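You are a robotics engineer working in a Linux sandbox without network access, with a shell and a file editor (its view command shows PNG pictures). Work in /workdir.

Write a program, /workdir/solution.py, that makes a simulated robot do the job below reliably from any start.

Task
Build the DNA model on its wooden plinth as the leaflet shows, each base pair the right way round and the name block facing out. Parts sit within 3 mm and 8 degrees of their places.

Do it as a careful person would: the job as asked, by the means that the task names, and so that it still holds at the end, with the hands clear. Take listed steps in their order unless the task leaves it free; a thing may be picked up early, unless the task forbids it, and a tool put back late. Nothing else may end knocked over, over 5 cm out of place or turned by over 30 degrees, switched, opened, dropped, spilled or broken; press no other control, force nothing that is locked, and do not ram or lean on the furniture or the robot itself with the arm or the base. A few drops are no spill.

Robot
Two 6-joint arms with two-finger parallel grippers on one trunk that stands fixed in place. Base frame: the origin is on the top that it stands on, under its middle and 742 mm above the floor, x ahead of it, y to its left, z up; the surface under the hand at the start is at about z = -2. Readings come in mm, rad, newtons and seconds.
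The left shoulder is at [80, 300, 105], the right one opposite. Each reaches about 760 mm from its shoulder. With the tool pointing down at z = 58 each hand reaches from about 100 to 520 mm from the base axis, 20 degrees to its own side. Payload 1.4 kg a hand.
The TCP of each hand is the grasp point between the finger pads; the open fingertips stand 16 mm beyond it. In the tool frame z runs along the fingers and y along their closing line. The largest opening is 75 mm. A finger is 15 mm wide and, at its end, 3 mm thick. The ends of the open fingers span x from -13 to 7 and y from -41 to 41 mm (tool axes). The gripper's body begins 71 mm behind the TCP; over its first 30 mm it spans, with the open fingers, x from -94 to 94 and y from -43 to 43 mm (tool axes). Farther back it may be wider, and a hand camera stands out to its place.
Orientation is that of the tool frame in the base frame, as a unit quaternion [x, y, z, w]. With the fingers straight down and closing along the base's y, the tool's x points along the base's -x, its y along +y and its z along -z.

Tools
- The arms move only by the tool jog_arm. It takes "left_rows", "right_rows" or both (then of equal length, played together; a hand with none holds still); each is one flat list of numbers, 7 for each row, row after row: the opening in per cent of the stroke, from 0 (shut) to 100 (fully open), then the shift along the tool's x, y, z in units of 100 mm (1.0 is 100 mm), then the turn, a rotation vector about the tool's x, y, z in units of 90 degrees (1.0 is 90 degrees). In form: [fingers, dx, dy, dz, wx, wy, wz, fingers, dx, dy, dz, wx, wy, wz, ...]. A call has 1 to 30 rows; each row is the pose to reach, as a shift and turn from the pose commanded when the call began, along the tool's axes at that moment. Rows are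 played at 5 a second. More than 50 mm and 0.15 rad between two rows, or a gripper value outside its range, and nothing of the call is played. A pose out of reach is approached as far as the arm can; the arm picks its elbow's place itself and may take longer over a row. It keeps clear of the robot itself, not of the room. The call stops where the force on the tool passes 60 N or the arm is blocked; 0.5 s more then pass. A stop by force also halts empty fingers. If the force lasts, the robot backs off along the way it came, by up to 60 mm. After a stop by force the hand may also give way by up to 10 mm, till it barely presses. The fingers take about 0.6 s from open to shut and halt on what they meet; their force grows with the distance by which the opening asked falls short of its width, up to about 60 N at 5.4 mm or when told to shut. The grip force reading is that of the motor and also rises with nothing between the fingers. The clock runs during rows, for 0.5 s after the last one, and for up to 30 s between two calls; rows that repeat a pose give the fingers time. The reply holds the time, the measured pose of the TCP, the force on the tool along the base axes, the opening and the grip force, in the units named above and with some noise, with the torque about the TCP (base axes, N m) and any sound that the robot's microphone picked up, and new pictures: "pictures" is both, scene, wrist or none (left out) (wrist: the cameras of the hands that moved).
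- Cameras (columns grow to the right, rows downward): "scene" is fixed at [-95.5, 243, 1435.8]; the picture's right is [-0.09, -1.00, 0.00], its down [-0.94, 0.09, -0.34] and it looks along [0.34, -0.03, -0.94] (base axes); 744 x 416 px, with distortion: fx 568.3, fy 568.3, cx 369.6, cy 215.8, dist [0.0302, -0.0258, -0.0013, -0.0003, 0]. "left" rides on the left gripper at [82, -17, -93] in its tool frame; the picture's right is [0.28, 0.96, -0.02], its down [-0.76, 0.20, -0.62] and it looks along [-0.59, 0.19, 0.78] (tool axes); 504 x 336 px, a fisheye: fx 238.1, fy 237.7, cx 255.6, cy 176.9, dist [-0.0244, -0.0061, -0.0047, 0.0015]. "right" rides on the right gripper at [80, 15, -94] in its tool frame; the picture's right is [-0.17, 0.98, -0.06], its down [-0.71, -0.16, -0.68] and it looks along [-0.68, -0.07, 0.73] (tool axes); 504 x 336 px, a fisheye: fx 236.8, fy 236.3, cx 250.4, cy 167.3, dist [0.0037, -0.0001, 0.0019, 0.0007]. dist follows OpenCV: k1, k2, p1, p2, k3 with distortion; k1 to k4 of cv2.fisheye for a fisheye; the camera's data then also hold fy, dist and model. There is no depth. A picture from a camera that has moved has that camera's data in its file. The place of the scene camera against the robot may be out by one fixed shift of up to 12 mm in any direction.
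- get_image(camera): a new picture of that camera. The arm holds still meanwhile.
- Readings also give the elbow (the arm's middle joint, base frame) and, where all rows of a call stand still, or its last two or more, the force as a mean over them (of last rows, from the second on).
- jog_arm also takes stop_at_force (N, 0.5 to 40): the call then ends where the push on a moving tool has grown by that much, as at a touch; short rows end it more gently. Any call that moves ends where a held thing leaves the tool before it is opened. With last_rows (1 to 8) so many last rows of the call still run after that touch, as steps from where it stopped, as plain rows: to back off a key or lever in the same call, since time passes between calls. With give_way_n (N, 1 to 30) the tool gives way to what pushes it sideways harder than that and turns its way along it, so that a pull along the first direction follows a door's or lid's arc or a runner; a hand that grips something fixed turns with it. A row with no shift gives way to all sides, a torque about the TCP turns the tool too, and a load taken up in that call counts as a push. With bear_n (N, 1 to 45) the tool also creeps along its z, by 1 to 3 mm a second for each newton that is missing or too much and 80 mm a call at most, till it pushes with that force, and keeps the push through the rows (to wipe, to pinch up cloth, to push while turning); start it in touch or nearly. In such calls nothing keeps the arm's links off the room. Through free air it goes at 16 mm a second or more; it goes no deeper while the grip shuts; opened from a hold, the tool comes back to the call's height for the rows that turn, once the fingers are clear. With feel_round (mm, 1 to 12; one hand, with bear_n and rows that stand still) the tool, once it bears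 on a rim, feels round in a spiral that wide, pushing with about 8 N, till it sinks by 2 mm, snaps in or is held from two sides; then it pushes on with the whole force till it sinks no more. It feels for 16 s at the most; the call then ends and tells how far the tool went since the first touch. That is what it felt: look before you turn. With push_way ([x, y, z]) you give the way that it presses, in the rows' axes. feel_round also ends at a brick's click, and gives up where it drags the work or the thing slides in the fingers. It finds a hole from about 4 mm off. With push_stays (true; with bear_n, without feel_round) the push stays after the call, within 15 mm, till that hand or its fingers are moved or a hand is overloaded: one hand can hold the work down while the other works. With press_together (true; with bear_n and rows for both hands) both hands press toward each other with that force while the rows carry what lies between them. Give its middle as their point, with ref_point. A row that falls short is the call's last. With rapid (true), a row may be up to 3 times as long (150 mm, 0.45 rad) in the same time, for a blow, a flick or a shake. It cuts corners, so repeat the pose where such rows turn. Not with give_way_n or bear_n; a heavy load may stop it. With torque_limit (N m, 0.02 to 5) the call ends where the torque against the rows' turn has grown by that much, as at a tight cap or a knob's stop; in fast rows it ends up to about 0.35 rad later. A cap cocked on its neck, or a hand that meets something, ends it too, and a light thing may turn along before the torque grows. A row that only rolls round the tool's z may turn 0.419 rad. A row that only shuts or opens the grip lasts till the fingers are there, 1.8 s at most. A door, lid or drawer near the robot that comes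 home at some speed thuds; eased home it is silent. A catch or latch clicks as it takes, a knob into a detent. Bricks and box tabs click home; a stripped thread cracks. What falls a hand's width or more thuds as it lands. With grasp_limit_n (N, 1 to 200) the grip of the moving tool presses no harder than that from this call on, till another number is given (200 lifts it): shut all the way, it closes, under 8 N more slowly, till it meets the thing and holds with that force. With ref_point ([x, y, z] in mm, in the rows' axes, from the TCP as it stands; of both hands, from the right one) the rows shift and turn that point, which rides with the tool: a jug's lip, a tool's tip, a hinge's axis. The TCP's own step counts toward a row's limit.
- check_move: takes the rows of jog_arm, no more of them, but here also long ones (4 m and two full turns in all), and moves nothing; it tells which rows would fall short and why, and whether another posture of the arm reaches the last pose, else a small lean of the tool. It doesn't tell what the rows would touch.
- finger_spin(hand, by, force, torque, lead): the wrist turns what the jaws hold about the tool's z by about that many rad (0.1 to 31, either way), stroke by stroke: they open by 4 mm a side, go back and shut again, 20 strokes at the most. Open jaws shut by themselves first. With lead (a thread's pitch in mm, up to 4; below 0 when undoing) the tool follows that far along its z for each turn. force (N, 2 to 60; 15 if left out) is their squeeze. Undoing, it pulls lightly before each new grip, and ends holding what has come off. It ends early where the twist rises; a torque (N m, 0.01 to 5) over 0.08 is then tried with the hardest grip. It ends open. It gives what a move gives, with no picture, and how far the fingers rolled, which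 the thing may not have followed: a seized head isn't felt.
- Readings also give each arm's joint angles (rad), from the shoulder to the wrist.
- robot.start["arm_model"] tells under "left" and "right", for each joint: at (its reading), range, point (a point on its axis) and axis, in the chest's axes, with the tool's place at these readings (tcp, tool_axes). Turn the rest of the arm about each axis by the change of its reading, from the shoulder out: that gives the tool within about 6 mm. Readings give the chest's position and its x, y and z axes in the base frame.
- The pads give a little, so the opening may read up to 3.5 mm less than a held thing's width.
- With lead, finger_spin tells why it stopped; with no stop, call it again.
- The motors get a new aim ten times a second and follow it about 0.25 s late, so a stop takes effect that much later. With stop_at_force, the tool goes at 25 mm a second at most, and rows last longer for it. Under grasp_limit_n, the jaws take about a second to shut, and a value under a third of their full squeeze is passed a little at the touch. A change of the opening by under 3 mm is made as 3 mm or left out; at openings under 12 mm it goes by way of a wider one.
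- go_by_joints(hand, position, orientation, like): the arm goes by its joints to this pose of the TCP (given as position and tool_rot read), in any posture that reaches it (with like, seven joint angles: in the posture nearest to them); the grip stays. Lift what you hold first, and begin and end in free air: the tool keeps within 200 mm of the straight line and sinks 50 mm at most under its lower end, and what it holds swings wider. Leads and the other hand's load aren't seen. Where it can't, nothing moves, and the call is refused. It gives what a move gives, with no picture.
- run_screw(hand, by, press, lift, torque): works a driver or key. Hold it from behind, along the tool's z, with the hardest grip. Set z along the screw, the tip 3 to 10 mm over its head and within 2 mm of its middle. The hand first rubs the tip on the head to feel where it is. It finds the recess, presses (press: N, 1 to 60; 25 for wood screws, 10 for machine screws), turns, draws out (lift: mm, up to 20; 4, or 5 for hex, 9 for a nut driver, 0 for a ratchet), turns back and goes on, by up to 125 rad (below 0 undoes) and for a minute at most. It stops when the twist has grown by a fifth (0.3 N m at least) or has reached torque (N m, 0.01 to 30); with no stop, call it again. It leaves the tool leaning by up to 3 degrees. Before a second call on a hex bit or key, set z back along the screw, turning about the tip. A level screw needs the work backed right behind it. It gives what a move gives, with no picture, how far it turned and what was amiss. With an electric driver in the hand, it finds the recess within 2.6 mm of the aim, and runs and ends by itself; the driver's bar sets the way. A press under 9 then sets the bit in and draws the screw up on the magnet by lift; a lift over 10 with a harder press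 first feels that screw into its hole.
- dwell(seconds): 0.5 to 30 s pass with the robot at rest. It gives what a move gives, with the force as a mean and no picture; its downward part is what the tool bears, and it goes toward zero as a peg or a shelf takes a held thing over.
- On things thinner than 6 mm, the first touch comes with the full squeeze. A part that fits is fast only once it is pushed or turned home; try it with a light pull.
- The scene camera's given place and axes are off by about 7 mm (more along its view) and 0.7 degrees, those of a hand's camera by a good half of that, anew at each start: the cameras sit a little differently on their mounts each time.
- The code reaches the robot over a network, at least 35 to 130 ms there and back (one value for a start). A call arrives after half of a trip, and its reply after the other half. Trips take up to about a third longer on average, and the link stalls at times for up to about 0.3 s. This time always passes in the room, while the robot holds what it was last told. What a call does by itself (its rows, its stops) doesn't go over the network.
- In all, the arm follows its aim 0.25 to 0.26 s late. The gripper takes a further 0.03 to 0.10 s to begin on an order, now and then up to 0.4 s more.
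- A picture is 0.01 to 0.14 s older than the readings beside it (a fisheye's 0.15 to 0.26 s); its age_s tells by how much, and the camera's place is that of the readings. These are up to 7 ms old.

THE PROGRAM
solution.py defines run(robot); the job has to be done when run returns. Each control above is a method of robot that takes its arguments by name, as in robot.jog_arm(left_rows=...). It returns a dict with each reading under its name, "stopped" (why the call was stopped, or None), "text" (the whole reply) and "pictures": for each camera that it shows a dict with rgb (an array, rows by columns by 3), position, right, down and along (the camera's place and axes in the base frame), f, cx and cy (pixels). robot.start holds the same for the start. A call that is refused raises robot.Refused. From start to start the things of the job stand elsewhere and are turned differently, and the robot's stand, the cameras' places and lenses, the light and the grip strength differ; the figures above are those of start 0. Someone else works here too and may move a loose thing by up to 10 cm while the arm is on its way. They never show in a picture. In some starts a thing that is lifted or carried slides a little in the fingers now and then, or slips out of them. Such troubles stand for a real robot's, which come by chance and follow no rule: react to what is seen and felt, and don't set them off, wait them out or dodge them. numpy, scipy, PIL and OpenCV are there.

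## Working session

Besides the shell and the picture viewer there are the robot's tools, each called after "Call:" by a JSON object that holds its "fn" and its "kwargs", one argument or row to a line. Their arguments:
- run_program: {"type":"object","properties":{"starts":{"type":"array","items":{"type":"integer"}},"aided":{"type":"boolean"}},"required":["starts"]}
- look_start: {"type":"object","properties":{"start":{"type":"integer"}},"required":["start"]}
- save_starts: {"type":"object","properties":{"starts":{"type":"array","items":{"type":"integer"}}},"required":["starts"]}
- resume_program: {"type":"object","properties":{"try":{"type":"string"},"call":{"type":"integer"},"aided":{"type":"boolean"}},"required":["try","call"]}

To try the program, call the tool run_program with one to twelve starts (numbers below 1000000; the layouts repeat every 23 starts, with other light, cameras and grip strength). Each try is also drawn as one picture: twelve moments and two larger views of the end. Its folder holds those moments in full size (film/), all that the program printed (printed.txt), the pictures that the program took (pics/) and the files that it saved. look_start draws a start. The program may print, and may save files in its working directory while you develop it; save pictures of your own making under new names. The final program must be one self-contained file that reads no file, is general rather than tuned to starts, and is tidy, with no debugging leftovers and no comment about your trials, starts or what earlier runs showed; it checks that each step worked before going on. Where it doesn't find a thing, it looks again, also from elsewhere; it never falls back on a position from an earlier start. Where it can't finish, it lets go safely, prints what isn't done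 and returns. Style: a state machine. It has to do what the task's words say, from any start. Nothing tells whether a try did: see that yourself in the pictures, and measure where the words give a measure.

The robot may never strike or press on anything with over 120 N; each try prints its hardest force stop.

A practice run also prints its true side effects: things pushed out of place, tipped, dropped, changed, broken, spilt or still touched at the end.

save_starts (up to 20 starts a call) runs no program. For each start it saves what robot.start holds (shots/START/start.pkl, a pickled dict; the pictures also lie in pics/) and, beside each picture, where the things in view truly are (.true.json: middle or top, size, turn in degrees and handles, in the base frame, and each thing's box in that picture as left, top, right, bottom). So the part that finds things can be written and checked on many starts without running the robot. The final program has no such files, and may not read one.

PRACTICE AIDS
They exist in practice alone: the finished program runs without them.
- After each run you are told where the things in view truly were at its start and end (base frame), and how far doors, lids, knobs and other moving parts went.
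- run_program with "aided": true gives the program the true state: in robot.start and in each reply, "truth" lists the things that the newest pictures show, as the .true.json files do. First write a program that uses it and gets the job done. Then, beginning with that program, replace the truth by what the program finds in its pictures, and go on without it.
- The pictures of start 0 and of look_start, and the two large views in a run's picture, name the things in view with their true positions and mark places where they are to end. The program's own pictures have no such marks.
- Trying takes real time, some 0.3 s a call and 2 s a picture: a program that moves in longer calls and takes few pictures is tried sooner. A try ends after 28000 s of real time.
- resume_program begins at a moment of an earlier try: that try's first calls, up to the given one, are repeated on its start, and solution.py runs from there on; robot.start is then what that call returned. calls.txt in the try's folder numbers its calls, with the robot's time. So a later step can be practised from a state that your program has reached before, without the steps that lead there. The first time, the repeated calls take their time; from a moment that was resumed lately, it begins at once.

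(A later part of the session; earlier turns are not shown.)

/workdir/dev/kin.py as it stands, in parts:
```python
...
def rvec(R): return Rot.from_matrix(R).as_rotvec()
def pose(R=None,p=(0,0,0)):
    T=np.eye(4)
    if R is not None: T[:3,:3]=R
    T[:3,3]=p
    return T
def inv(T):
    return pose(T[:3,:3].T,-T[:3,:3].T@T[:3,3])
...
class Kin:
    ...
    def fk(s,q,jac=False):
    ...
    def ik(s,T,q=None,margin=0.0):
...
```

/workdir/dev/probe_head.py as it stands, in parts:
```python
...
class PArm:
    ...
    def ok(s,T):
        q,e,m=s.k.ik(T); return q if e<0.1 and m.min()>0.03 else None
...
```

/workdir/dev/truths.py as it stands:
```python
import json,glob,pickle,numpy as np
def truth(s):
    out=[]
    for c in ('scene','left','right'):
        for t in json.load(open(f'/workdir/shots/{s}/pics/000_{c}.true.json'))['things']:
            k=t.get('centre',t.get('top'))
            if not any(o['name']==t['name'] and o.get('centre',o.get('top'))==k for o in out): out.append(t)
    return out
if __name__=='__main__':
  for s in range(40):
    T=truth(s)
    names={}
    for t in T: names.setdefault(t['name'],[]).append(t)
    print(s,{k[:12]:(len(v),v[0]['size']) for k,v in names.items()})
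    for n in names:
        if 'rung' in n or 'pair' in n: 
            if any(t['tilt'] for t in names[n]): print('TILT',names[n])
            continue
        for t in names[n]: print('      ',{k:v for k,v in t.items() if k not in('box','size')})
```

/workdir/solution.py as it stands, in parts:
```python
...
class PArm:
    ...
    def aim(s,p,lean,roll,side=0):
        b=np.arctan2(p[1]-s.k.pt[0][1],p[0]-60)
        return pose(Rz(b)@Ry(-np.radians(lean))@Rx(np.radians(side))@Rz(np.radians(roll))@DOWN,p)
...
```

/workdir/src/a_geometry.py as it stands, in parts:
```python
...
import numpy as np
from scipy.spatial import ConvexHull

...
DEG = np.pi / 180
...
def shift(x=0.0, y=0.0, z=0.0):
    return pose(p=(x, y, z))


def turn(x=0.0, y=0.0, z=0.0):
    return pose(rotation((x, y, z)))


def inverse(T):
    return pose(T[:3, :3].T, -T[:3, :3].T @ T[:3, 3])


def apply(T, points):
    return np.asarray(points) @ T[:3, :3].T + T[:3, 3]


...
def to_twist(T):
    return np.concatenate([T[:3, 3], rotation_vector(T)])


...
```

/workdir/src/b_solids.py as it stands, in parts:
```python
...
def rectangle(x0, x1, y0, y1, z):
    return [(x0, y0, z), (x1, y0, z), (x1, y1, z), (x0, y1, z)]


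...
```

View /workdir/view/a.png

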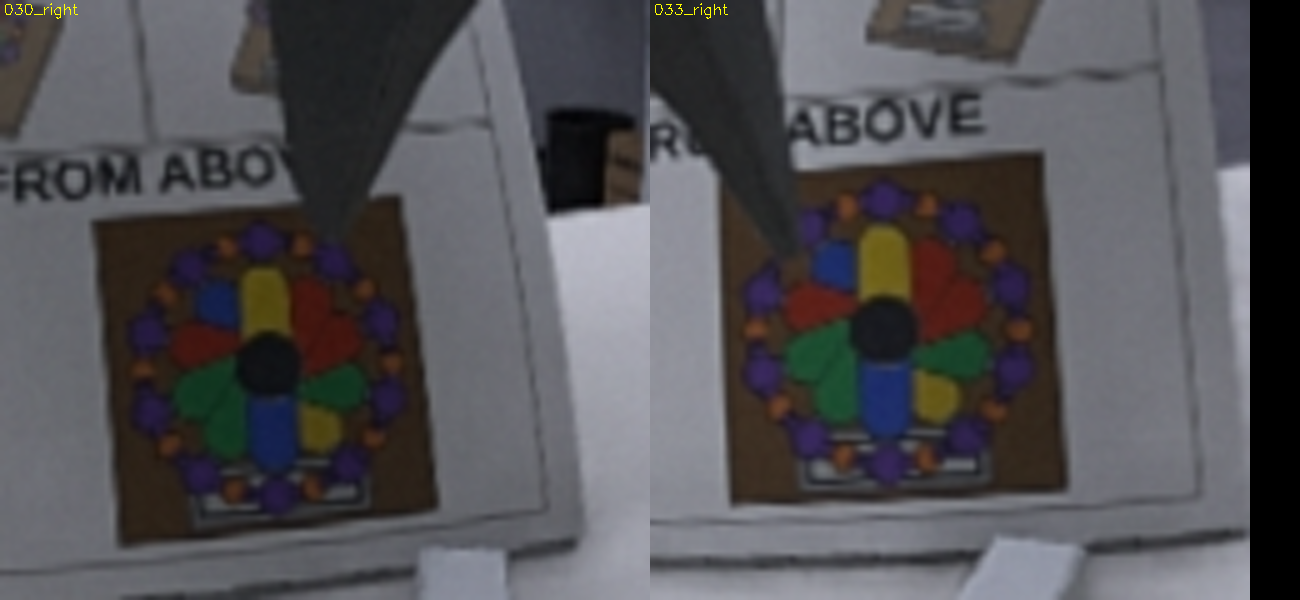

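```bash
cd /workdir && cat > dev/t.py <<'E'
import pickle,sys
exec(open('/workdir/dev/kin.py').read())
np.set_printoptions(precision=3,suppress=True,linewidth=200)
def meas(o,side): return pose(Rot.from_quat(o[side+'_tool_rot']).as_matrix(),o[side+'_position'])
for s in (0,3,14):
    L=pickle.load(open(f'/workdir/runs/006_start{s}/log.pkl','rb'))
    k=Kin(L[0][2],'left')
    X=[];Y=[];E=[]
    for n,kw,o in L:
        if 'qcmd' not in o: continue
        M=meas(o,'left'); q,e,m=k.ik(M,o['qcmd'])
        qr=np.array(o['left_joint angles'])[J]
        Jm=k.fk(q,True)[1].copy(); Jm[:3]/=1000
        tau=Jm.T@np.r_[o['left_contact_force'],o['left_torque']]
        X.append(o['qcmd']-q);Y.append(tau);E.append(qr-q)
    X=np.array(X);Y=np.array(Y);E=np.array(E)
    print(s,'qr-q',E.mean(0)*1e3,E.std(0)*1e3)
    for j in range(6):
        a,b=np.polyfit(X[:,j],Y[:,j],1); print(j,round(a,1),round(b,3),'res',np.std(Y[:,j]-a*X[:,j]-b).round(3),'range',X[:,j].min().round(4),X[:,j].max().round(4),Y[:,j].min().round(2),Y[:,j].max().round(2))
for n,kw,o in L[2:9]: print(o['left_position'],o['left_tool_rot'],o['left_joint angles'],o['left_contact_force'],o['left_torque'],o['left_elbow'])
print(L[10][2]['text'])
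L=pickle.load(open('/workdir/runs/005_start0/log.pkl','rb'))
k=Kin(L[0][2],'left');D=[];X=[];Y=[]
for n,kw,o in L:
    if 'left' in o.get('pictures',{}) and 'left_position' in o:
        p=o['pictures']['left']; C=pose(np.c_[p['right'],p['down'],p['along']],p['position'])
        T=inv(meas(o,'left'))@C; D.append(np.r_[T[:3,3],np.degrees(rvec(T[:3,:3]))])
    if o.get('side')=='left':
        M=meas(o,'left'); q,e,m=k.ik(M,o['qcmd'])
        Jm=k.fk(q,True)[1].copy(); Jm[:3]/=1000
        X.append(o['qcmd']-q);Y.append(Jm.T@np.r_[o['left_contact_force'],o['left_torque']])
D=np.array(D);print(D.mean(0),D.std(0))
X=np.array(X);Y=np.array(Y)
for j in range(6):
    a,b=np.polyfit(X[:,j],Y[:,j],1); print(j,round(a,1),round(b,3),'res',np.std(Y[:,j]-a*X[:,j]-b).round(3),'range',np.percentile(X[:,j],[0,10,30,70,90,100])*1e3,Y[:,j].min().round(2),Y[:,j].max().round(2))
E
python3 dev/t.py
```

```text
0 qr-q [-0.237 -0.224  0.433 -1.146  0.485 -0.164] [0.705 0.704 1.165 0.9   0.49  1.001]
0 -20.1 -0.027 res 0.16 range -0.0074 0.0006 -0.35 0.29
1 -14.7 -0.036 res 0.155 range -0.0068 0.0017 -0.4 0.43
2 -26.4 0.025 res 0.238 range -0.007 0.0088 -0.73 0.8
3 10.7 -0.019 res 0.166 range -0.0094 0.0033 -0.46 0.43
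4 20.7 0.026 res 0.096 range -0.0024 -0.0002 -0.18 0.23
5 -3.9 0.006 res 0.029 range -0.0029 0.0041 -0.08 0.07
3 qr-q [ 0.097  0.468  0.306 -0.269  1.069 -0.465] [0.592 1.017 1.058 0.893 0.932 0.73 ]
0 -3.3 -0.011 res 0.136 range -0.008 0.0013 -0.27 0.4
1 6.1 -0.041 res 0.181 range -0.0076 0.0009 -0.49 0.38
2 -20.7 -0.091 res 0.255 range -0.0068 0.0078 -1.32 0.32
3 -8.9 -0.112 res 0.161 range -0.0081 0.0053 -0.76 0.29
4 6.0 0.008 res 0.086 range -0.0028 -0.0002 -0.24 0.19
5 -4.0 0.0 res 0.03 range -0.0035 0.0041 -0.06 0.09
14 qr-q [-0.24  -0.373  0.317  0.099  0.218  0.178] [0.662 0.703 1.081 0.688 0.394 0.835]
0 -2.8 -0.005 res 0.151 range -0.0047 0.0015 -0.29 0.35
1 17.0 0.049 res 0.158 range -0.0062 0.0028 -0.39 0.44
2 -41.3 -0.035 res 0.276 range -0.0106 0.0071 -1.04 0.64
3 4.0 -0.07 res 0.187 range -0.006 0.005 -0.6 0.39
4 14.9 0.038 res 0.087 range -0.0027 -0.0005 -0.22 0.18
5 -2.7 -0.004 res 0.032 range -0.0059 0.0015 -0.07 0.09
[330.9, 378.8, 99.4] [-0.143, 0.989, 0.006, 0.041] [-0.283, 0.133, 0.0, 1.775, 1.15, 1.571, 0.003] [0.5, -0.7, 1.0] [0.03, 0.03, -0.03] [113.0, 315.0, 367.0]
[330.8, 379.1, 99.5] [-0.143, 0.989, 0.007, 0.041] [-0.284, 0.133, 0.0, 1.775, 1.152, 1.573, 0.002] [1.8, 0.2, 0.7] [-0.01, 0.04, -0.02] [113.0, 315.0, 367.0]
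[330.8, 379.1, 99.5] [-0.143, 0.989, 0.007, 0.041] [-0.284, 0.133, 0.0, 1.775, 1.152, 1.573, 0.002] [0.4, 0.0, 0.4] [0.03, 0.02, -0.03] [113.0, 315.0, 367.0]
[330.8, 379.1, 99.5] [-0.143, 0.989, 0.007, 0.041] [-0.284, 0.133, 0.0, 1.775, 1.152, 1.573, 0.002] [0.8, 0.1, 0.1] [0.01, 0.06, -0.01] [113.0, 315.0, 367.0]
[330.8, 379.1, 99.5] [-0.143, 0.989, 0.007, 0.041] [-0.284, 0.133, 0.0, 1.775, 1.152, 1.573, 0.002] [0.9, 0.8, 0.0] [-0.02, 0.0, -0.02] [113.0, 315.0, 367.0]
[330.8, 379.1, 99.5] [-0.143, 0.989, 0.007, 0.041] [-0.284, 0.133, 0.0, 1.775, 1.152, 1.573, 0.002] [1.0, 0.0, 1.5] [0.03, 0.03, -0.03] [113.0, 315.0, 367.0]
[330.8, 379.1, 99.5] [-0.143, 0.989, 0.007, 0.041] [-0.284, 0.133, 0.0, 1.775, 1.152, 1.573, 0.002] [1.1, 0.7, 0.3] [0.01, 0.02, 0.01] [113.0, 315.0, 367.0]
clock: 11.1
left_position: [331.0, 379.8, 99.3]
left_tool_rot: [-0.143, 0.989, 0.007, 0.041]
left_contact_force: [-0.7, -0.1, -0.3]
left_torque: [0.0, 0.01, 0.0]
left_finger_gap: 75.0
left_finger_force: 0.0
left_joint angles: [-0.284, 0.133, 0.0, 1.775, 1.15, 1.573, 0.002]
left_elbow: [113.0, 315.0, 367.0]
right_position: [396.4, -296.1, 121.9]
right_tool_rot: [-0.001, 1.0, 0.003, -0.014]
right_contact_force: [0.9, -0.2, 0.1]
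right_torque: [-0.05, 0.04, -0.04]
right_finger_gap: 75.0
right_finger_force: 0.0
right_joint angles: [0.009, 0.452, 0.0, 1.286, 1.431, 1.566, 0.007]
right_elbow: [195.0, -299.0, 341.9]
left joints allow a turn about the tool's z of: [2.094, -2.094]
chest position: [0.1, 0.0, 105.0]
chest axes: [[1.0, 0.0, 0.0], [0.0, 1.0, 0.0], [0.0, 0.0, 1.0]]
[ 81.264 -17.089 -92.481 -33.765 -23.623  71.452] [0.174 0.167 0.161 0.041 0.058 0.049]
0 5.0 0.028 res 0.218 range [-9.983 -5.178 -3.723  1.45   3.256  5.787] -0.49 0.61
1 7.6 0.017 res 0.221 range [-11.837  -8.259  -3.536   4.866   8.599  11.592] -0.59 0.55
2 -39.5 -0.043 res 0.439 range [-14.77   -8.586  -5.815   1.754   6.819  13.026] -1.25 1.38
3 28.8 -0.008 res 0.313 range [-15.201  -7.061  -1.705   4.34    7.519  13.343] -0.66 1.24
4 -2.9 -0.005 res 0.103 range [-8.726 -5.483 -2.216  2.285  4.902  9.031] -0.3 0.25
5 0.5 -0.002 res 0.049 range [-10.736  -8.36   -4.397   2.049   6.343  11.148] -0.11 0.09
```

```bash
cd /workdir && cat > src/f_kinematics.py <<'E'
# ---------------------------------------------------------------------------
# The arms' kinematics
# ---------------------------------------------------------------------------


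def about(axis, angles):
    """Rotation matrices about the x, y or z axis (0, 1 or 2), one for each angle."""
    R = np.zeros(np.shape(angles) + (3, 3))
    a, b = (axis + 1) % 3, (axis + 2) % 3
    R[..., axis, axis] = 1.0
    R[..., a, a] = R[..., b, b] = np.cos(angles)
    R[..., b, a], R[..., a, b] = np.sin(angles), -np.sin(angles)
    return R


def poses(R, p):
    T = np.zeros(np.broadcast_shapes(R.shape[:-2], np.shape(p)[:-1]) + (4, 4))
    T[..., :3, :3], T[..., :3, 3], T[..., 3, 3] = R, p, 1.0
    return T


class Kinematics:
    """One arm, with the joints swing, shoulder, elbow, wrist, side and roll.

    All methods take a single posture or pose as well as an array of them.
    """

    AXES = (2, 1, 1, 1, 0, 2)

    def __init__(self, start, side):
        model, moving = start["arm_model"][side], [0, 1, 3, 4, 5, 6]
        chest = np.round(start["chest position"])
        point, axis = np.array(model["point"])[moving] + chest, np.array(model["axis"])[moving]
        u, _, vt = np.linalg.svd(np.transpose(model["tool_axes"]))
        tool = pose(u @ vt, model["tcp"] + chest)
        centre = point[5] + axis[5] * ((point[4] - point[5]) @ axis[5])
        lengths = np.linalg.norm(np.diff([*point[1:4], centre], axis=0), axis=1)
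        self.base = np.r_[point[0, :2], point[1, 2]]
        self.links = np.array([(np.linalg.norm(point[1] - self.base), 0, 0), *np.outer(lengths, UP),
                               (0, 0, 0), -apply(inverse(tool), centre)])
        posture = self.solve(tool)[0]
        sense = np.sign((self.chain(posture)[2] * axis).sum(1))
        travel = np.array(model["range"])[moving] - np.array(model["at"])[moving, None]
        self.low, self.high = np.sort(posture[:, None] + sense[:, None] * travel).T

    def chain(self, q):
        """The tool's pose, a point on each joint's axis, and the axes."""
        R, p, points, axes = np.eye(3), self.base + np.zeros(q.shape[:-1] + (3,)), [], []
        for joint, axis in enumerate(self.AXES):
            R = R @ about(axis, q[..., joint])
            points.append(p)
            axes.append(R[..., axis])
            p = p + R @ self.links[joint]
        return poses(R, p), np.stack(points, -2), np.stack(axes, -2)

    def tool(self, q):
        return self.chain(q)[0]

    def jacobian(self, q, point):
        """How a point that rides with the tool shifts and turns with each joint."""
        _, points, axes = self.chain(q)
        return np.vstack([np.cross(axes, point - points).T, axes.T])

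    def solve(self, T):
        """The posture for a pose of the tool, and by how many mm the arm is too short for it."""
        centre = T[..., :3, 3] - T[..., :3, :3] @ self.links[5] - self.base
        swing = np.arctan2(centre[..., 1], centre[..., 0])
        M = about(2, -swing) @ T[..., :3, :3]
        pitch = np.arctan2(M[..., 0, 2], M[..., 2, 2]) % (2 * np.pi)
        side, roll = -np.arcsin(M[..., 1, 2].clip(-1, 1)), np.arctan2(M[..., 1, 0], M[..., 1, 1])
        upper, fore, wrist = self.links[1:4, 2]
        out = np.hypot(centre[..., 0], centre[..., 1]) - self.links[0, 0] - wrist * np.sin(pitch)
        up = centre[..., 2] - wrist * np.cos(pitch)
        span = np.hypot(out, up)
        elbow = np.arccos(((span ** 2 - upper ** 2 - fore ** 2) / (2 * upper * fore)).clip(-1, 1))
        shoulder = np.arctan2(out, up) - np.arctan2(fore * np.sin(elbow), upper + fore * np.cos(elbow))
        q = np.stack([swing, shoulder, elbow, pitch - shoulder - elbow, side, roll], -1)
        return q, np.maximum(span - upper - fore, 0.0)

    def slack(self, q):
        """The angle that is left to the nearest joint limit."""
        return np.minimum(q - self.low, self.high - q).min(-1)


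E
cat > dev/t.py <<'E'
import pickle,sys
sys.path.insert(0,'/workdir/dev')
from truths import truth
for f in ('a_geometry','f_kinematics'): exec(open(f'/workdir/src/{f}.py').read())
np.set_printoptions(precision=3,suppress=True,linewidth=200)
DOWN=np.diag([-1.,1,-1,1])
for s in range(23):
    st=pickle.load(open(f'/workdir/shots/{s}/start.pkl','rb'))
    K={a:Kinematics(st,a) for a in('left','right')}
    if s in(0,2): 
        for k in K.values(): print(k.links.ravel()[[0,5,8,11,15,16,17]],k.base,k.low,k.high)
    p=[t for t in truth(s) if 'plinth' in t['name']][0]
    sc=p['size'][0]/140; P=shift(*p['centre'][:2],p['foot_top_z'][0])@turn(z=p['yaw']*DEG)
    line=f"{s:2d} {sc:.2f} "+' '.join(str(int(np.hypot(*(P[:2,3]-k.base[:2])))) for k in K.values())
    for l in (6,7,8,9):
        T=P@shift(z=sc*(46+18*l-8)+2)@turn(z=(-90-(9-l)*36)*DEG)
        line+=f' |{l}'
        for a,k in K.items():
            best=None
            for tilt in (0,3,-3,6,-6,9,-9,12,-12,15,-15,20,-20):
                c=[(le,fl) for le in sorted(range(-80,81,5),key=abs) for fl in(0,1)]
                G=np.array([T@turn(x=tilt*DEG)@turn(z=fl*np.pi)@DOWN@turn(y=-le*DEG)@shift(z=-14) for le,fl in c])
                q,sh=k.solve(G); ok=(sh==0)&(k.slack(q)>0.06)
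                if ok.any(): best=(c[ok.argmax()][0],tilt);break
            line+=f' {a[0]}:'+('   -   ' if best is None else f'{best[0]:3d}'+(f't{best[1]:+3d}' if best[1] else '    '))
    print(line)
E
python3 dev/t.py
```

```text
[ 20.001 264.022 252.311  73.945  44.006   0.035 166.329] [ 60. 300. 105.] [-3.02  -1.536 -0.205 -1.296 -1.536 -2.06 ] [2.583 2.059 2.815 1.776 1.536 2.059]
[ 20.001 264.051 252.25   74.007  44.049  -0.043 166.304] [  60. -300.  105.] [-2.583 -1.536 -0.205 -1.296 -1.536 -2.06 ] [3.019 2.059 2.814 1.776 1.536 2.059]
 0 0.99 295 583 |6 l:  0     r: 40     |7 l:-10     r: 50     |8 l: 10     r:   -    |9 l: 15     r: 80t-20
 1 1.07 201 555 |6 l:  0t -6 r: 35     |7 l: 20     r: 45     |8 l: 15     r:-80     |9 l: 25     r:   -   
[ 20.001 264.076 252.253  73.963  43.996  -0.034 166.268] [ 60. 300. 105.] [-3.019 -1.536 -0.205 -1.296 -1.536 -2.059] [2.583 2.059 2.815 1.776 1.536 2.059]
[ 20.023 264.043 252.282  74.01   43.907   0.021 166.295] [  60. -300.  105.] [-2.583 -1.536 -0.205 -1.296 -1.536 -2.06 ] [3.019 2.059 2.815 1.776 1.536 2.059]
 2 0.97 544 262 |6 l: 30     r:  0     |7 l: 40     r: -5     |8 l:-70     r: 10     |9 l:-35t+20 r: 15    
 3 0.96 576 316 |6 l: 50     r:  0     |7 l: 40     r:  0t -3 |8 l: 45     r:-10     |9 l:-55     r: 15    
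 4 0.95 515 320 |6 l: 35     r:  0     |7 l: 30     r: -5     |8 l: 30     r:-10     |9 l:-40     r: 15    
 5 0.94 555 176 |6 l: 40     r:  0     |7 l: 35     r:  0t -6 |8 l: 45     r: 20t -3 |9 l:-80     r: 15    
 6 1.02 252 555 |6 l:  0     r: 35     |7 l:-10     r: 45     |8 l: 10     r:-35t-20 |9 l: 15     r:-45t-20
 7 1.02 568 266 |6 l: 55     r:  0     |7 l: 40     r:  0t -3 |8 l: 45     r:-20     |9 l: 65     r: 15    
 8 0.96 271 543 |6 l:  0     r:-55t +6 |7 l:  5     r:-55t +9 |8 l:-10     r: 40     |9 l:  0t -9 r: 40    
 9 1.07 301 561 |6 l: -5     r: 35     |7 l:-10     r: 45     |8 l: 15     r:-80     |9 l: 15     r:   -   
10 1.00 557 341 |6 l: 40     r:  0     |7 l: 35     r:-25     |8 l: 45     r: 15     |9 l:   -    r: 15    
11 0.92 586 255 |6 l: 50     r:  0     |7 l: 40     r:  0     |8 l: 45     r:-10     |9 l: 75     r: 10    
12 0.99 471 378 |6 l:-20     r: 10     |7 l: 25     r:-10     |8 l: 25     r:-15t -6 |9 l: 35     r: 25    
13 1.04 255 457 |6 l:  0     r: 20     |7 l:  5     r: 25     |8 l: 10     r:-45     |9 l: 20     r:-30t+12
14 0.94 282 596 |6 l:  0     r: 40     |7 l: -5     r: 55     |8 l: 10     r:   -    |9 l: 10     r: 80    
15 0.96 224 505 |6 l:  0     r: 25     |7 l:  0     r: 30     |8 l:  5     r:-20t-15 |9 l: 15     r:-45    
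16 1.07 234 552 |6 l:  0t -3 r: 35     |7 l: 15     r: 45     |8 l: 15     r:-75     |9 l: 20     r:   -   
17 1.02 206 570 |6 l:  0     r: 40     |7 l:  5     r:-70     |8 l: 10     r:   -    |9 l: 25     r: 55    
18 1.02 488 329 |6 l: 30     r:  5     |7 l: 25     r:-15     |8 l: 30     r:-25     |9 l:-35     r: 20    
19 1.04 220 592 |6 l:  0t -3 r: 45     |7 l: 10     r: 55     |8 l: 15     r:   -    |9 l: 20     r: 80t -3
20 0.96 506 294 |6 l: 30     r:  0     |7 l: 25     r: -5     |8 l: 30     r:-10     |9 l:-50     r: 15    
21 1.06 267 548 |6 l:  0     r: 35     |7 l:-10     r: 45     |8 l: 15     r:-35t-20 |9 l: 15     r:-80t -3
22 0.94 310 654 |6 l:  0     r: 55     |7 l:-10     r: 65     |8 l: 10     r:   -    |9 l: 15     r:   -   
```

```bash
cd /workdir && cat > dev/t.py <<'E'
import pickle,sys
exec(open('/workdir/dev/kin.py').read())
np.set_printoptions(precision=1,suppress=True,linewidth=200)
def meas(o,side): return pose(Rot.from_quat(o[side+'_tool_rot']).as_matrix(),o[side+'_position'])
f=lambda v:' '.join(f'{x:6.1f}' for x in v)
L=pickle.load(open('/workdir/runs/006_start3/log.pkl','rb'))
k=Kin(L[0][2],'left');p=None
for n,kw,o in L:
    if o.get('side')=='left':
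        q,e,m=k.ik(meas(o,'left'),o['qcmd']); q2=np.array(o['left_joint angles'])[J]
        if p is not None: print(f((o['qcmd']-p)*1e3),'|',f((q2-pq)*1e3),'|',f((o['qcmd']-q2)*1e3))
        p=o['qcmd'];pq=q2
E
python3 dev/t.py
```

```text
   0.5    1.8   -2.1    0.2    0.0    0.5 |   -2.0    0.0    3.0    0.0    0.0    0.0 |   -4.8   -4.6    1.6   -4.6   -2.2    0.4
   0.5    1.8   -2.1    0.2    0.0    0.5 |    0.0    0.0    2.0    0.0    0.0    0.0 |   -4.3   -2.8   -2.4   -4.4   -2.1    0.9
   0.5    1.8   -2.1    0.3    0.0    0.5 |    0.0    0.0    0.0    0.0    0.0    0.0 |   -3.9   -1.0   -4.5   -4.1   -2.1    1.3
   0.5    1.8   -2.1    0.3    0.0    0.5 |    0.0    1.0   -7.0    0.0    0.0    0.0 |   -3.4   -0.2    0.4   -3.9   -2.0    1.8
   0.0    0.0    0.0    0.0    0.0    0.0 |    0.0    0.0    2.0    0.0    0.0    0.0 |   -3.4   -0.2   -1.6   -3.9   -2.0    1.8
   0.0    0.0    0.0    0.0    0.0    0.0 |    0.0    0.0    0.0    0.0    0.0    0.0 |   -3.4   -0.2   -1.6   -3.9   -2.0    1.8
  -0.5   -1.8    2.1   -0.3   -0.0   -0.5 |    0.0   -1.0    0.0    0.0    0.0    0.0 |   -3.9   -1.0    0.5   -4.1   -2.1    1.3
  -0.5   -1.8    2.1   -0.3   -0.0   -0.5 |    0.0    0.0    0.0    0.0    0.0    0.0 |   -4.3   -2.8    2.6   -4.4   -2.1    0.9
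  -0.5   -1.8    2.1   -0.2   -0.0   -0.5 |   -1.0    0.0    0.0    0.0    0.0    0.0 |   -3.8   -4.6    4.6   -4.6   -2.2    0.4
  -0.5   -1.8    2.1   -0.2   -0.0   -0.5 |    0.0    0.0    0.0    0.0    0.0    0.0 |   -4.2   -6.5    6.7   -4.9   -2.2   -0.1
   0.0    0.0    0.0    0.0    0.0    0.0 |    0.0    0.0    0.0    0.0    0.0    0.0 |   -4.2   -6.5    6.7   -4.9   -2.2   -0.1
   0.0    0.0    0.0    0.0    0.0    0.0 |    0.0    0.0    0.0    0.0    0.0    0.0 |   -4.2   -6.5    6.7   -4.9   -2.2   -0.1
   1.8    7.2   -8.2    1.0    0.2    1.8 |    1.0    0.0    0.0    0.0    0.0    0.0 |   -3.4    0.8   -1.6   -3.9   -2.0    1.8
   0.0    0.0    0.0    0.0    0.0    0.0 |    0.0    0.0    0.0    0.0    0.0    0.0 |   -3.4    0.8   -1.6   -3.9   -2.0    1.8
  -1.8   -7.2    8.2   -1.0   -0.2   -1.8 |   -1.0    0.0    0.0    0.0    0.0    0.0 |   -4.2   -6.5    6.7   -4.9   -2.2   -0.1
   0.0    0.0    0.0    0.0    0.0    0.0 |    0.0    0.0    0.0    0.0    0.0    0.0 |   -4.2   -6.5    6.7   -4.9   -2.2   -0.1
  -1.5    0.5   -0.6    0.1   -0.1   -1.5 |    0.0    0.0    0.0    0.0    0.0    0.0 |   -5.8   -5.9    6.1   -4.8   -2.3   -1.6
  -1.5    0.5   -0.6    0.1   -0.1   -1.5 |   -4.0    0.0    1.0    0.0    0.0   -2.0 |   -3.3   -5.4    4.5   -4.7   -2.5   -1.1
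  -1.5    0.5   -0.6    0.1   -0.1   -1.5 |   -2.0    0.0    0.0    0.0    0.0   -1.0 |   -2.9   -4.8    3.8   -4.7   -2.6   -1.7
  -1.5    0.5   -0.6    0.1   -0.1   -1.5 |    0.0    0.0    0.0    0.0    0.0    0.0 |   -4.4   -4.3    3.2   -4.6   -2.7   -3.2
   0.0    0.0    0.0    0.0    0.0    0.0 |    0.0    0.0    0.0    0.0    0.0    0.0 |   -4.4   -4.3    3.2   -4.6   -2.7   -3.2
   0.0    0.0    0.0    0.0    0.0    0.0 |    0.0    0.0    0.0    0.0    0.0    0.0 |   -4.4   -4.3    3.2   -4.6   -2.7   -3.2
   1.5   -0.5    0.6   -0.1    0.1    1.5 |    0.0    0.0    0.0    0.0    0.0    0.0 |   -2.9   -4.8    3.8   -4.7   -2.6   -1.7
   1.5   -0.5    0.6   -0.1    0.1    1.5 |    0.0    0.0    0.0    0.0    0.0    0.0 |   -1.3   -5.4    4.5   -4.7   -2.5   -0.1
   1.5   -0.5    0.6   -0.1    0.1    1.5 |    0.0    0.0    0.0    0.0    0.0    0.0 |    0.2   -5.9    5.1   -4.8   -2.3    1.4
   1.5   -0.5    0.6   -0.1    0.1    1.5 |    2.0    0.0    0.0    0.0    0.0    0.0 |   -0.2   -6.5    5.7   -4.9   -2.2    2.9
   0.0    0.0    0.0    0.0    0.0    0.0 |    0.0    0.0    0.0    0.0    0.0    0.0 |   -0.2   -6.5    5.7   -4.9   -2.2    2.9
   0.0    0.0    0.0    0.0    0.0    0.0 |    0.0    0.0    0.0    0.0    0.0    0.0 |   -0.2   -6.5    5.7   -4.9   -2.2    2.9
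  -6.2    2.2   -2.5    0.3   -0.5   -6.1 |   -2.0    0.0    0.0    0.0    0.0   -2.0 |   -4.4   -4.3    3.2   -4.6   -2.7   -1.2
   0.0    0.0    0.0    0.0    0.0    0.0 |    0.0    0.0    0.0    0.0    0.0    0.0 |   -4.4   -4.3    3.2   -4.6   -2.7   -1.2
   6.2   -2.2    2.5   -0.3    0.5    6.1 |    2.0    0.0    2.0    0.0    0.0    2.0 |   -0.2   -6.5    3.7   -4.9   -2.2    2.9
   0.0    0.0    0.0    0.0    0.0    0.0 |    0.0    0.0    0.0    0.0    0.0    0.0 |   -0.2   -6.5    3.7   -4.9   -2.2    2.9
   0.0   -0.2   -1.8    2.0    0.0    0.0 |    0.0    0.0    0.0    0.0    0.0    0.0 |   -0.2   -6.6    1.9   -2.9   -2.2    2.9
   0.0   -0.2   -1.8    2.0    0.0    0.0 |    0.0    0.0    0.0    0.0    0.0    0.0 |   -0.2   -6.8    0.1   -0.9   -2.2    2.9
   0.0   -0.2   -1.8    2.0    0.0    0.0 |    0.0    0.0   -2.0    0.0    0.0    0.0 |   -0.2   -7.0    0.3    1.0   -2.2    2.9
   0.0   -0.2   -1.8    2.0    0.0    0.0 |    0.0    0.0    0.0    0.0    0.0    0.0 |   -0.2   -7.1   -1.5    3.0   -2.2    2.9
   0.0    0.0    0.0    0.0    0.0    0.0 |    0.0    0.0    0.0    0.0    0.0    0.0 |   -0.2   -7.1   -1.5    3.0   -2.2    2.9
   0.0    0.0    0.0    0.0    0.0    0.0 |    0.0    0.0    0.0    0.0    0.0    0.0 |   -0.2   -7.1   -1.5    3.0   -2.2    2.9
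  -0.0    0.2    1.8   -2.0   -0.0   -0.0 |    0.0    0.0    0.0    0.0    0.0    0.0 |   -0.2   -7.0    0.3    1.0   -2.2    2.9
  -0.0    0.2    1.8   -2.0   -0.0   -0.0 |    0.0    0.0    0.0    0.0    0.0    0.0 |   -0.2   -6.8    2.1   -0.9   -2.2    2.9
  -0.0    0.2    1.8   -2.0   -0.0   -0.0 |    0.0    0.0    2.0    0.0    0.0    0.0 |   -0.2   -6.6    1.9   -2.9   -2.2    2.9
  -0.0    0.2    1.8   -2.0   -0.0   -0.0 |    0.0    0.0    0.0    0.0    0.0    0.0 |   -0.2   -6.5    3.7   -4.9   -2.2    2.9
   0.0    0.0    0.0    0.0    0.0    0.0 |    0.0    0.0    0.0    0.0    0.0    0.0 |   -0.2   -6.5    3.7   -4.9   -2.2    2.9
   0.0    0.0    0.0    0.0    0.0    0.0 |    0.0    0.0    0.0    0.0    0.0    0.0 |   -0.2   -6.5    3.7   -4.9   -2.2    2.9
   0.0   -0.7   -7.2    7.9    0.0    0.0 |    0.0    0.0   -2.0    1.0    0.0    0.0 |   -0.2   -7.1   -1.5    2.0   -2.2    2.9
   0.0    0.0    0.0    0.0    0.0    0.0 |    0.0    0.0    0.0    0.0    0.0    0.0 |   -0.2   -7.1   -1.5    2.0   -2.2    2.9
  -0.0    0.7    7.2   -7.9   -0.0   -0.0 |    0.0    0.0    2.0   -3.0    0.0    0.0 |   -0.2   -6.5    3.7   -2.9   -2.2    2.9
   0.0    0.0    0.0    0.0    0.0    0.0 |    0.0    0.0    0.0    0.0    0.0    0.0 |   -0.2   -6.5    3.7   -2.9   -2.2    2.9
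  -0.0    0.7    7.1   -7.9   -0.0   -0.0 |    0.0    0.0    5.0   -4.0    0.0    0.0 |   -0.2   -5.7    5.8   -6.7   -2.2    2.9
  -0.0    0.8    7.1   -7.9   -0.0   -0.0 |    0.0    0.0    7.0   -7.0    0.0    0.0 |   -0.3   -4.9    5.9   -7.6   -2.2    2.9
  -0.0    0.9    7.0   -7.9   -0.0   -0.0 |    0.0    0.0    9.0  -10.0    0.0    0.0 |   -0.3   -4.1    3.9   -5.5   -2.2    2.9
  -0.0    0.9    7.0   -7.9   -0.0   -0.0 |    0.0    0.0    7.0   -7.0    0.0    0.0 |   -0.3   -3.2    3.9   -6.4   -2.2    2.9
  -0.0    1.0    6.9   -7.9   -0.0   -0.0 |    0.0    0.0    7.0   -7.0    0.0    0.0 |   -0.3   -2.2    3.7   -7.2   -2.2    2.9
  -0.0    1.0    6.8   -7.9   -0.0   -0.0 |    0.0    0.0    5.0   -9.0    0.0    0.0 |   -0.3   -1.1    5.6   -6.1   -2.2    2.9
   0.0    0.0    0.0    0.0    0.0    0.0 |    0.0    0.0    0.0    0.0    0.0    0.0 |   -0.3   -1.1    5.6   -6.1   -2.2    2.9
   0.0    0.0    0.0    0.0    0.0    0.0 |    0.0    0.0    0.0    0.0    0.0    0.0 |   -0.3   -1.1    5.6   -6.1   -2.2    2.9
   0.0   -5.3  -41.9   47.2    0.0    0.0 |   -2.0    0.0  -31.0   39.0    0.0    0.0 |    1.8   -6.5   -5.3    2.1   -2.2    2.9
   0.0    0.0    0.0    0.0    0.0    0.0 |    0.0    0.0    0.0   -2.0    0.0    0.0 |    1.8   -6.5   -5.3    4.1   -2.2    2.9
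   0.0    0.0    0.0    0.0    0.0    0.0 |    0.0    0.0    0.0    0.0    0.0    0.0 |    1.8   -6.5   -5.3    4.1   -2.2    2.9
  -0.0    5.3   41.9  -47.2   -0.0   -0.0 |    2.0    0.0   31.0  -38.0    0.0    0.0 |   -0.3   -1.1    5.6   -5.1   -2.2    2.9
   0.0    0.0    0.0    0.0    0.0    0.0 |    0.0    0.0    0.0    1.0    0.0    0.0 |   -0.3   -1.1    5.6   -6.1   -2.2    2.9
   0.0    0.0    0.0    0.0    0.0    0.0 |    0.0    0.0    0.0    0.0    0.0    0.0 |   -0.3   -1.1    5.6   -6.1   -2.2    2.9
```

```bash
cd /workdir
cat > dev/t.py <<'E'
import pickle,sys,cv2,numpy as np
sys.path.insert(0,'/workdir/dev')
from truths import truth
ims=[]
for s in range(24):
    im=np.full((190,390,3),255,np.uint8)
    P=lambda x,y:(int(195-y/4),int(175-x/4))
    for y in(300,-300): cv2.circle(im,P(60,y),10,(0,0,0),1); cv2.circle(im,P(60,y),110,(200,200,200),1);cv2.circle(im,P(60,y),140,(200,200,200),1)
    for t in (truth(s) if s<23 else sum([truth(k) for k in range(23)],[])):
        c={'model':(30,80,140),'name ':(0,0,0),'backb':(200,0,150),'green':(0,160,0),'yello':(0,190,230)}[t['name'][:5]]
        a=np.radians(t['yaw']);R=np.array([[np.cos(a),-np.sin(a)],[np.sin(a),np.cos(a)]])
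        pts=np.array([P(*(R@(np.array(k)*t['size'][:2]/2)+t['centre'][:2])) for k in((1,1),(1,-1),(-1,-1),(-1,1))])
        if s<23: cv2.polylines(im,[pts],True,c,1)
        else: cv2.circle(im,P(*t['centre'][:2]),2,c,-1)
    cv2.putText(im,str(s),(3,14),0,.5,(0,0,255),1); cv2.rectangle(im,(0,0),(389,189),(0,0,0),1)
    ims.append(im)
cv2.imwrite('view/a.png',np.vstack([np.hstack(ims[i:i+4]) for i in range(0,24,4)]))
E
python3 dev/t.py
```

```text
(no output)
```

View /workdir/view/a.png

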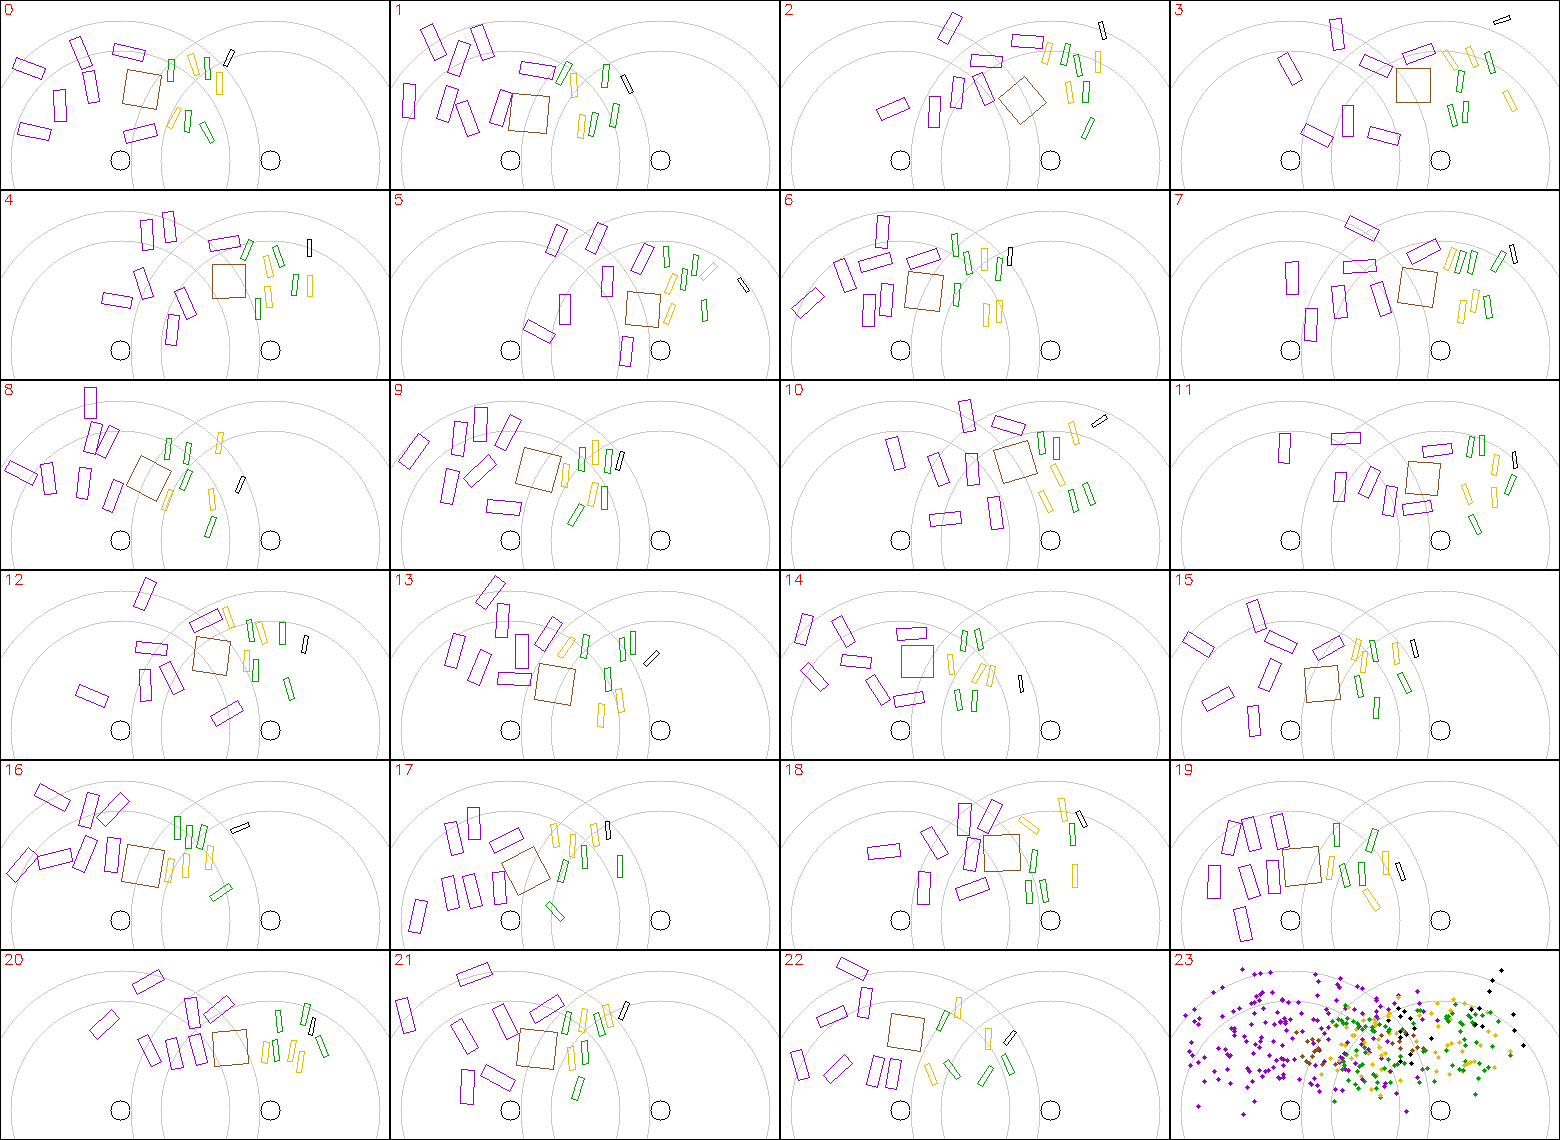

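```bash
cd /workdir && cat > src/g_arm.py <<'E'
# ---------------------------------------------------------------------------
# Driving an arm
# ---------------------------------------------------------------------------

FULL_GAP = 75.0
DOWN = np.diag([-1.0, 1.0, -1.0, 1.0])


class Arm:
    """Keeps one arm's readings and the posture it was last told, and turns postures into rows."""

    # Friction leaves each joint up to this far short of its aim.
    STICKING = np.array([2.5, 4.0, 4.5, 5.0, 2.5, 2.5]) * 1e-3

    def __init__(self, robot, side):
        self.robot, self.side = robot, side
        self.kin = Kinematics(robot.start, side)
        self.note(robot.start)
        self.aim, self.lag, self.opening = self.read, np.zeros(6), FULL_GAP
        self.in_step = False

    def note(self, reply):
        quaternion = reply[self.side + "_tool_rot"]
        self.tool = pose(Rotation.from_quat(quaternion).as_matrix(), reply[self.side + "_position"])
        self.read = self.kin.solve(self.tool)[0]
        self.gap = reply[self.side + "_finger_gap"]
        self.force = np.array(reply[self.side + "_contact_force"], float)

    def get_in_step(self):
        """Rows count from the commanded pose; only a move to an absolute pose makes it known."""
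        for margin in (0.05, 0.15, 0.3):
            posture = self.read.clip(self.kin.low + margin, self.kin.high - margin)
            T = self.kin.tool(posture)
            try:
                reply = self.robot.go_by_joints(
                    hand=self.side, position=T[:3, 3].tolist(),
                    orientation=Rotation.from_matrix(T[:3, :3]).as_quat().tolist())
            except self.robot.Refused:
                continue
            self.note(reply)
            self.in_step = not reply["stopped"]
            self.aim = posture if self.in_step else self.read
            return

    def paced(self, postures, stride):
        """The way through the postures, in rows of at most stride mm that start and end gently."""
        corners = np.vstack([self.aim, postures])
        shares = np.linspace(0, 1, 9)[1:, None, None]
        fine = corners[:-1] + shares * np.diff(corners, axis=0)
        fine = np.vstack([self.aim, fine.transpose(1, 0, 2).reshape(-1, 6)])
        T = self.kin.tool(fine)
        step = np.maximum(np.linalg.norm(np.diff(T[:, :3, 3], axis=0), axis=1),
                          200 * np.linalg.norm(np.diff(T[:, :3, :3], axis=0), axis=(1, 2)))
        gone = np.r_[0.0, np.cumsum(step + 1e-9)]
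        for count in itertools.count(1):
            speeds = np.minimum(np.arange(1, count + 1), np.arange(count, 0, -1)).clip(0, 3) / 3
            if speeds.sum() * stride >= gone[-1]:
                break
        marks = np.cumsum(speeds) / speeds.sum() * gone[-1]
        return list(np.transpose([np.interp(marks, gone, joint) for joint in fine.T]))

    def rows(self, postures, openings):
        """The rows for jog_arm; the arm is taken to have been told them."""
        back, rows = inverse(self.kin.tool(self.aim)), []
        for posture, opening in zip(postures, openings):
            twist = to_twist(back @ self.kin.tool(posture))
            rows += [100 * opening / FULL_GAP, *twist[:3] / 100, *twist[3:] / (90 * DEG)]
            self.lag = (self.lag + posture - self.aim).clip(-self.STICKING, self.STICKING)
            self.aim, self.opening = posture, opening
        return [float(value) for value in rows]


def play(scripts, look=False):
    """Plays a list of (posture, opening) on each arm at once, and returns the last reply."""
    length = max(len(script) for script in scripts.values())
    for first in range(0, length, 30):
        call = {"pictures": "wrist"} if look and first + 30 >= length else {}
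        for arm, script in scripts.items():
            piece = (script + script[-1:] * length)[first:min(first + 30, length)]
            call[arm.side + "_rows"] = arm.rows(*zip(*piece))
        reply = arm.robot.jog_arm(**call)
        for arm in scripts:
            arm.note(reply)
            if reply["stopped"]:
                arm.aim, arm.in_step = arm.read, False
        if reply["stopped"]:
            break
    return reply


E
sed -i 's/^from scipy.spatial import ConvexHull$/from scipy.spatial import ConvexHull\nfrom scipy.spatial.transform import Rotation/' src/a_geometry.py
cat > dev/rec.py <<'E'


import pickle, hashlib, traceback
class Rec:
    def __init__(s,robot):
        s.r=robot; s.log=[]; s.start=robot.start; s.Refused=robot.Refused; s.add('start',{},robot.start); s.last=robot.start
    def add(s,n,k,o):
        if isinstance(o,dict): o={**o,'pictures':{c:{a:b for a,b in p.items() if a!='rgb'}|{'sum':int(np.asarray(p['rgb']).sum())} for c,p in (o.get('pictures') or {}).items()}}
        s.log.append((n,k,o))
    def __getattr__(s,n):
        def f(**k):
            try: o=getattr(s.r,n)(**k)
            except s.Refused as e:
                s.add(n,k,str(e)); print('REFUSED',n,e); raise
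            s.add(n,k,o)
            if 'clock' in o: s.last=o
            if o.get('stopped'): print('STOPPED',len(s.log)-1,o['stopped'])
            for l in o.get('text','').split('\n'):
                if not l.startswith(('clock','left_','right_','chest','left joints','right joints')) and '.png' not in l and l.strip(): print('  TEXT',len(s.log)-1,l[:200])
            return o
        return f
_run=run
def run(robot):
    global REC
    REC=R=Rec(robot)
    try: _run(R)
    except Exception: print(traceback.format_exc())
    finally: pickle.dump(R.log,open('log.pkl','wb'))
E
cat > dev/p4.py <<'E'
def run(robot):
    arms=[Arm(robot,s) for s in('left','right')]
    for a in arms: a.get_in_step()
    for r,z,lean,azs in((300,170,8,(22,65)),(350,220,22,(40,0,-40)),(300,170,8,(-65,-22)),(170,160,4,(-60,0,60))):
        for az in azs:
            S={}
            for a in arms:
                T=shift(*a.kin.base[:2])@turn(z=az*DEG)@shift(r,0,z)@turn(y=-lean*DEG)@DOWN
                q=a.kin.solve(T)[0].clip(a.kin.low+.04,a.kin.high-.04)
                S[a]=[(p,75.) for p in a.paced([q],36)+[q]]
            play(S,True)
    print([((a.aim-a.read)*1e3).round() for a in arms])
E
cat src/a_geometry.py src/f_kinematics.py src/g_arm.py dev/p4.py dev/rec.py > solution.py
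```

```text
(no output)
```

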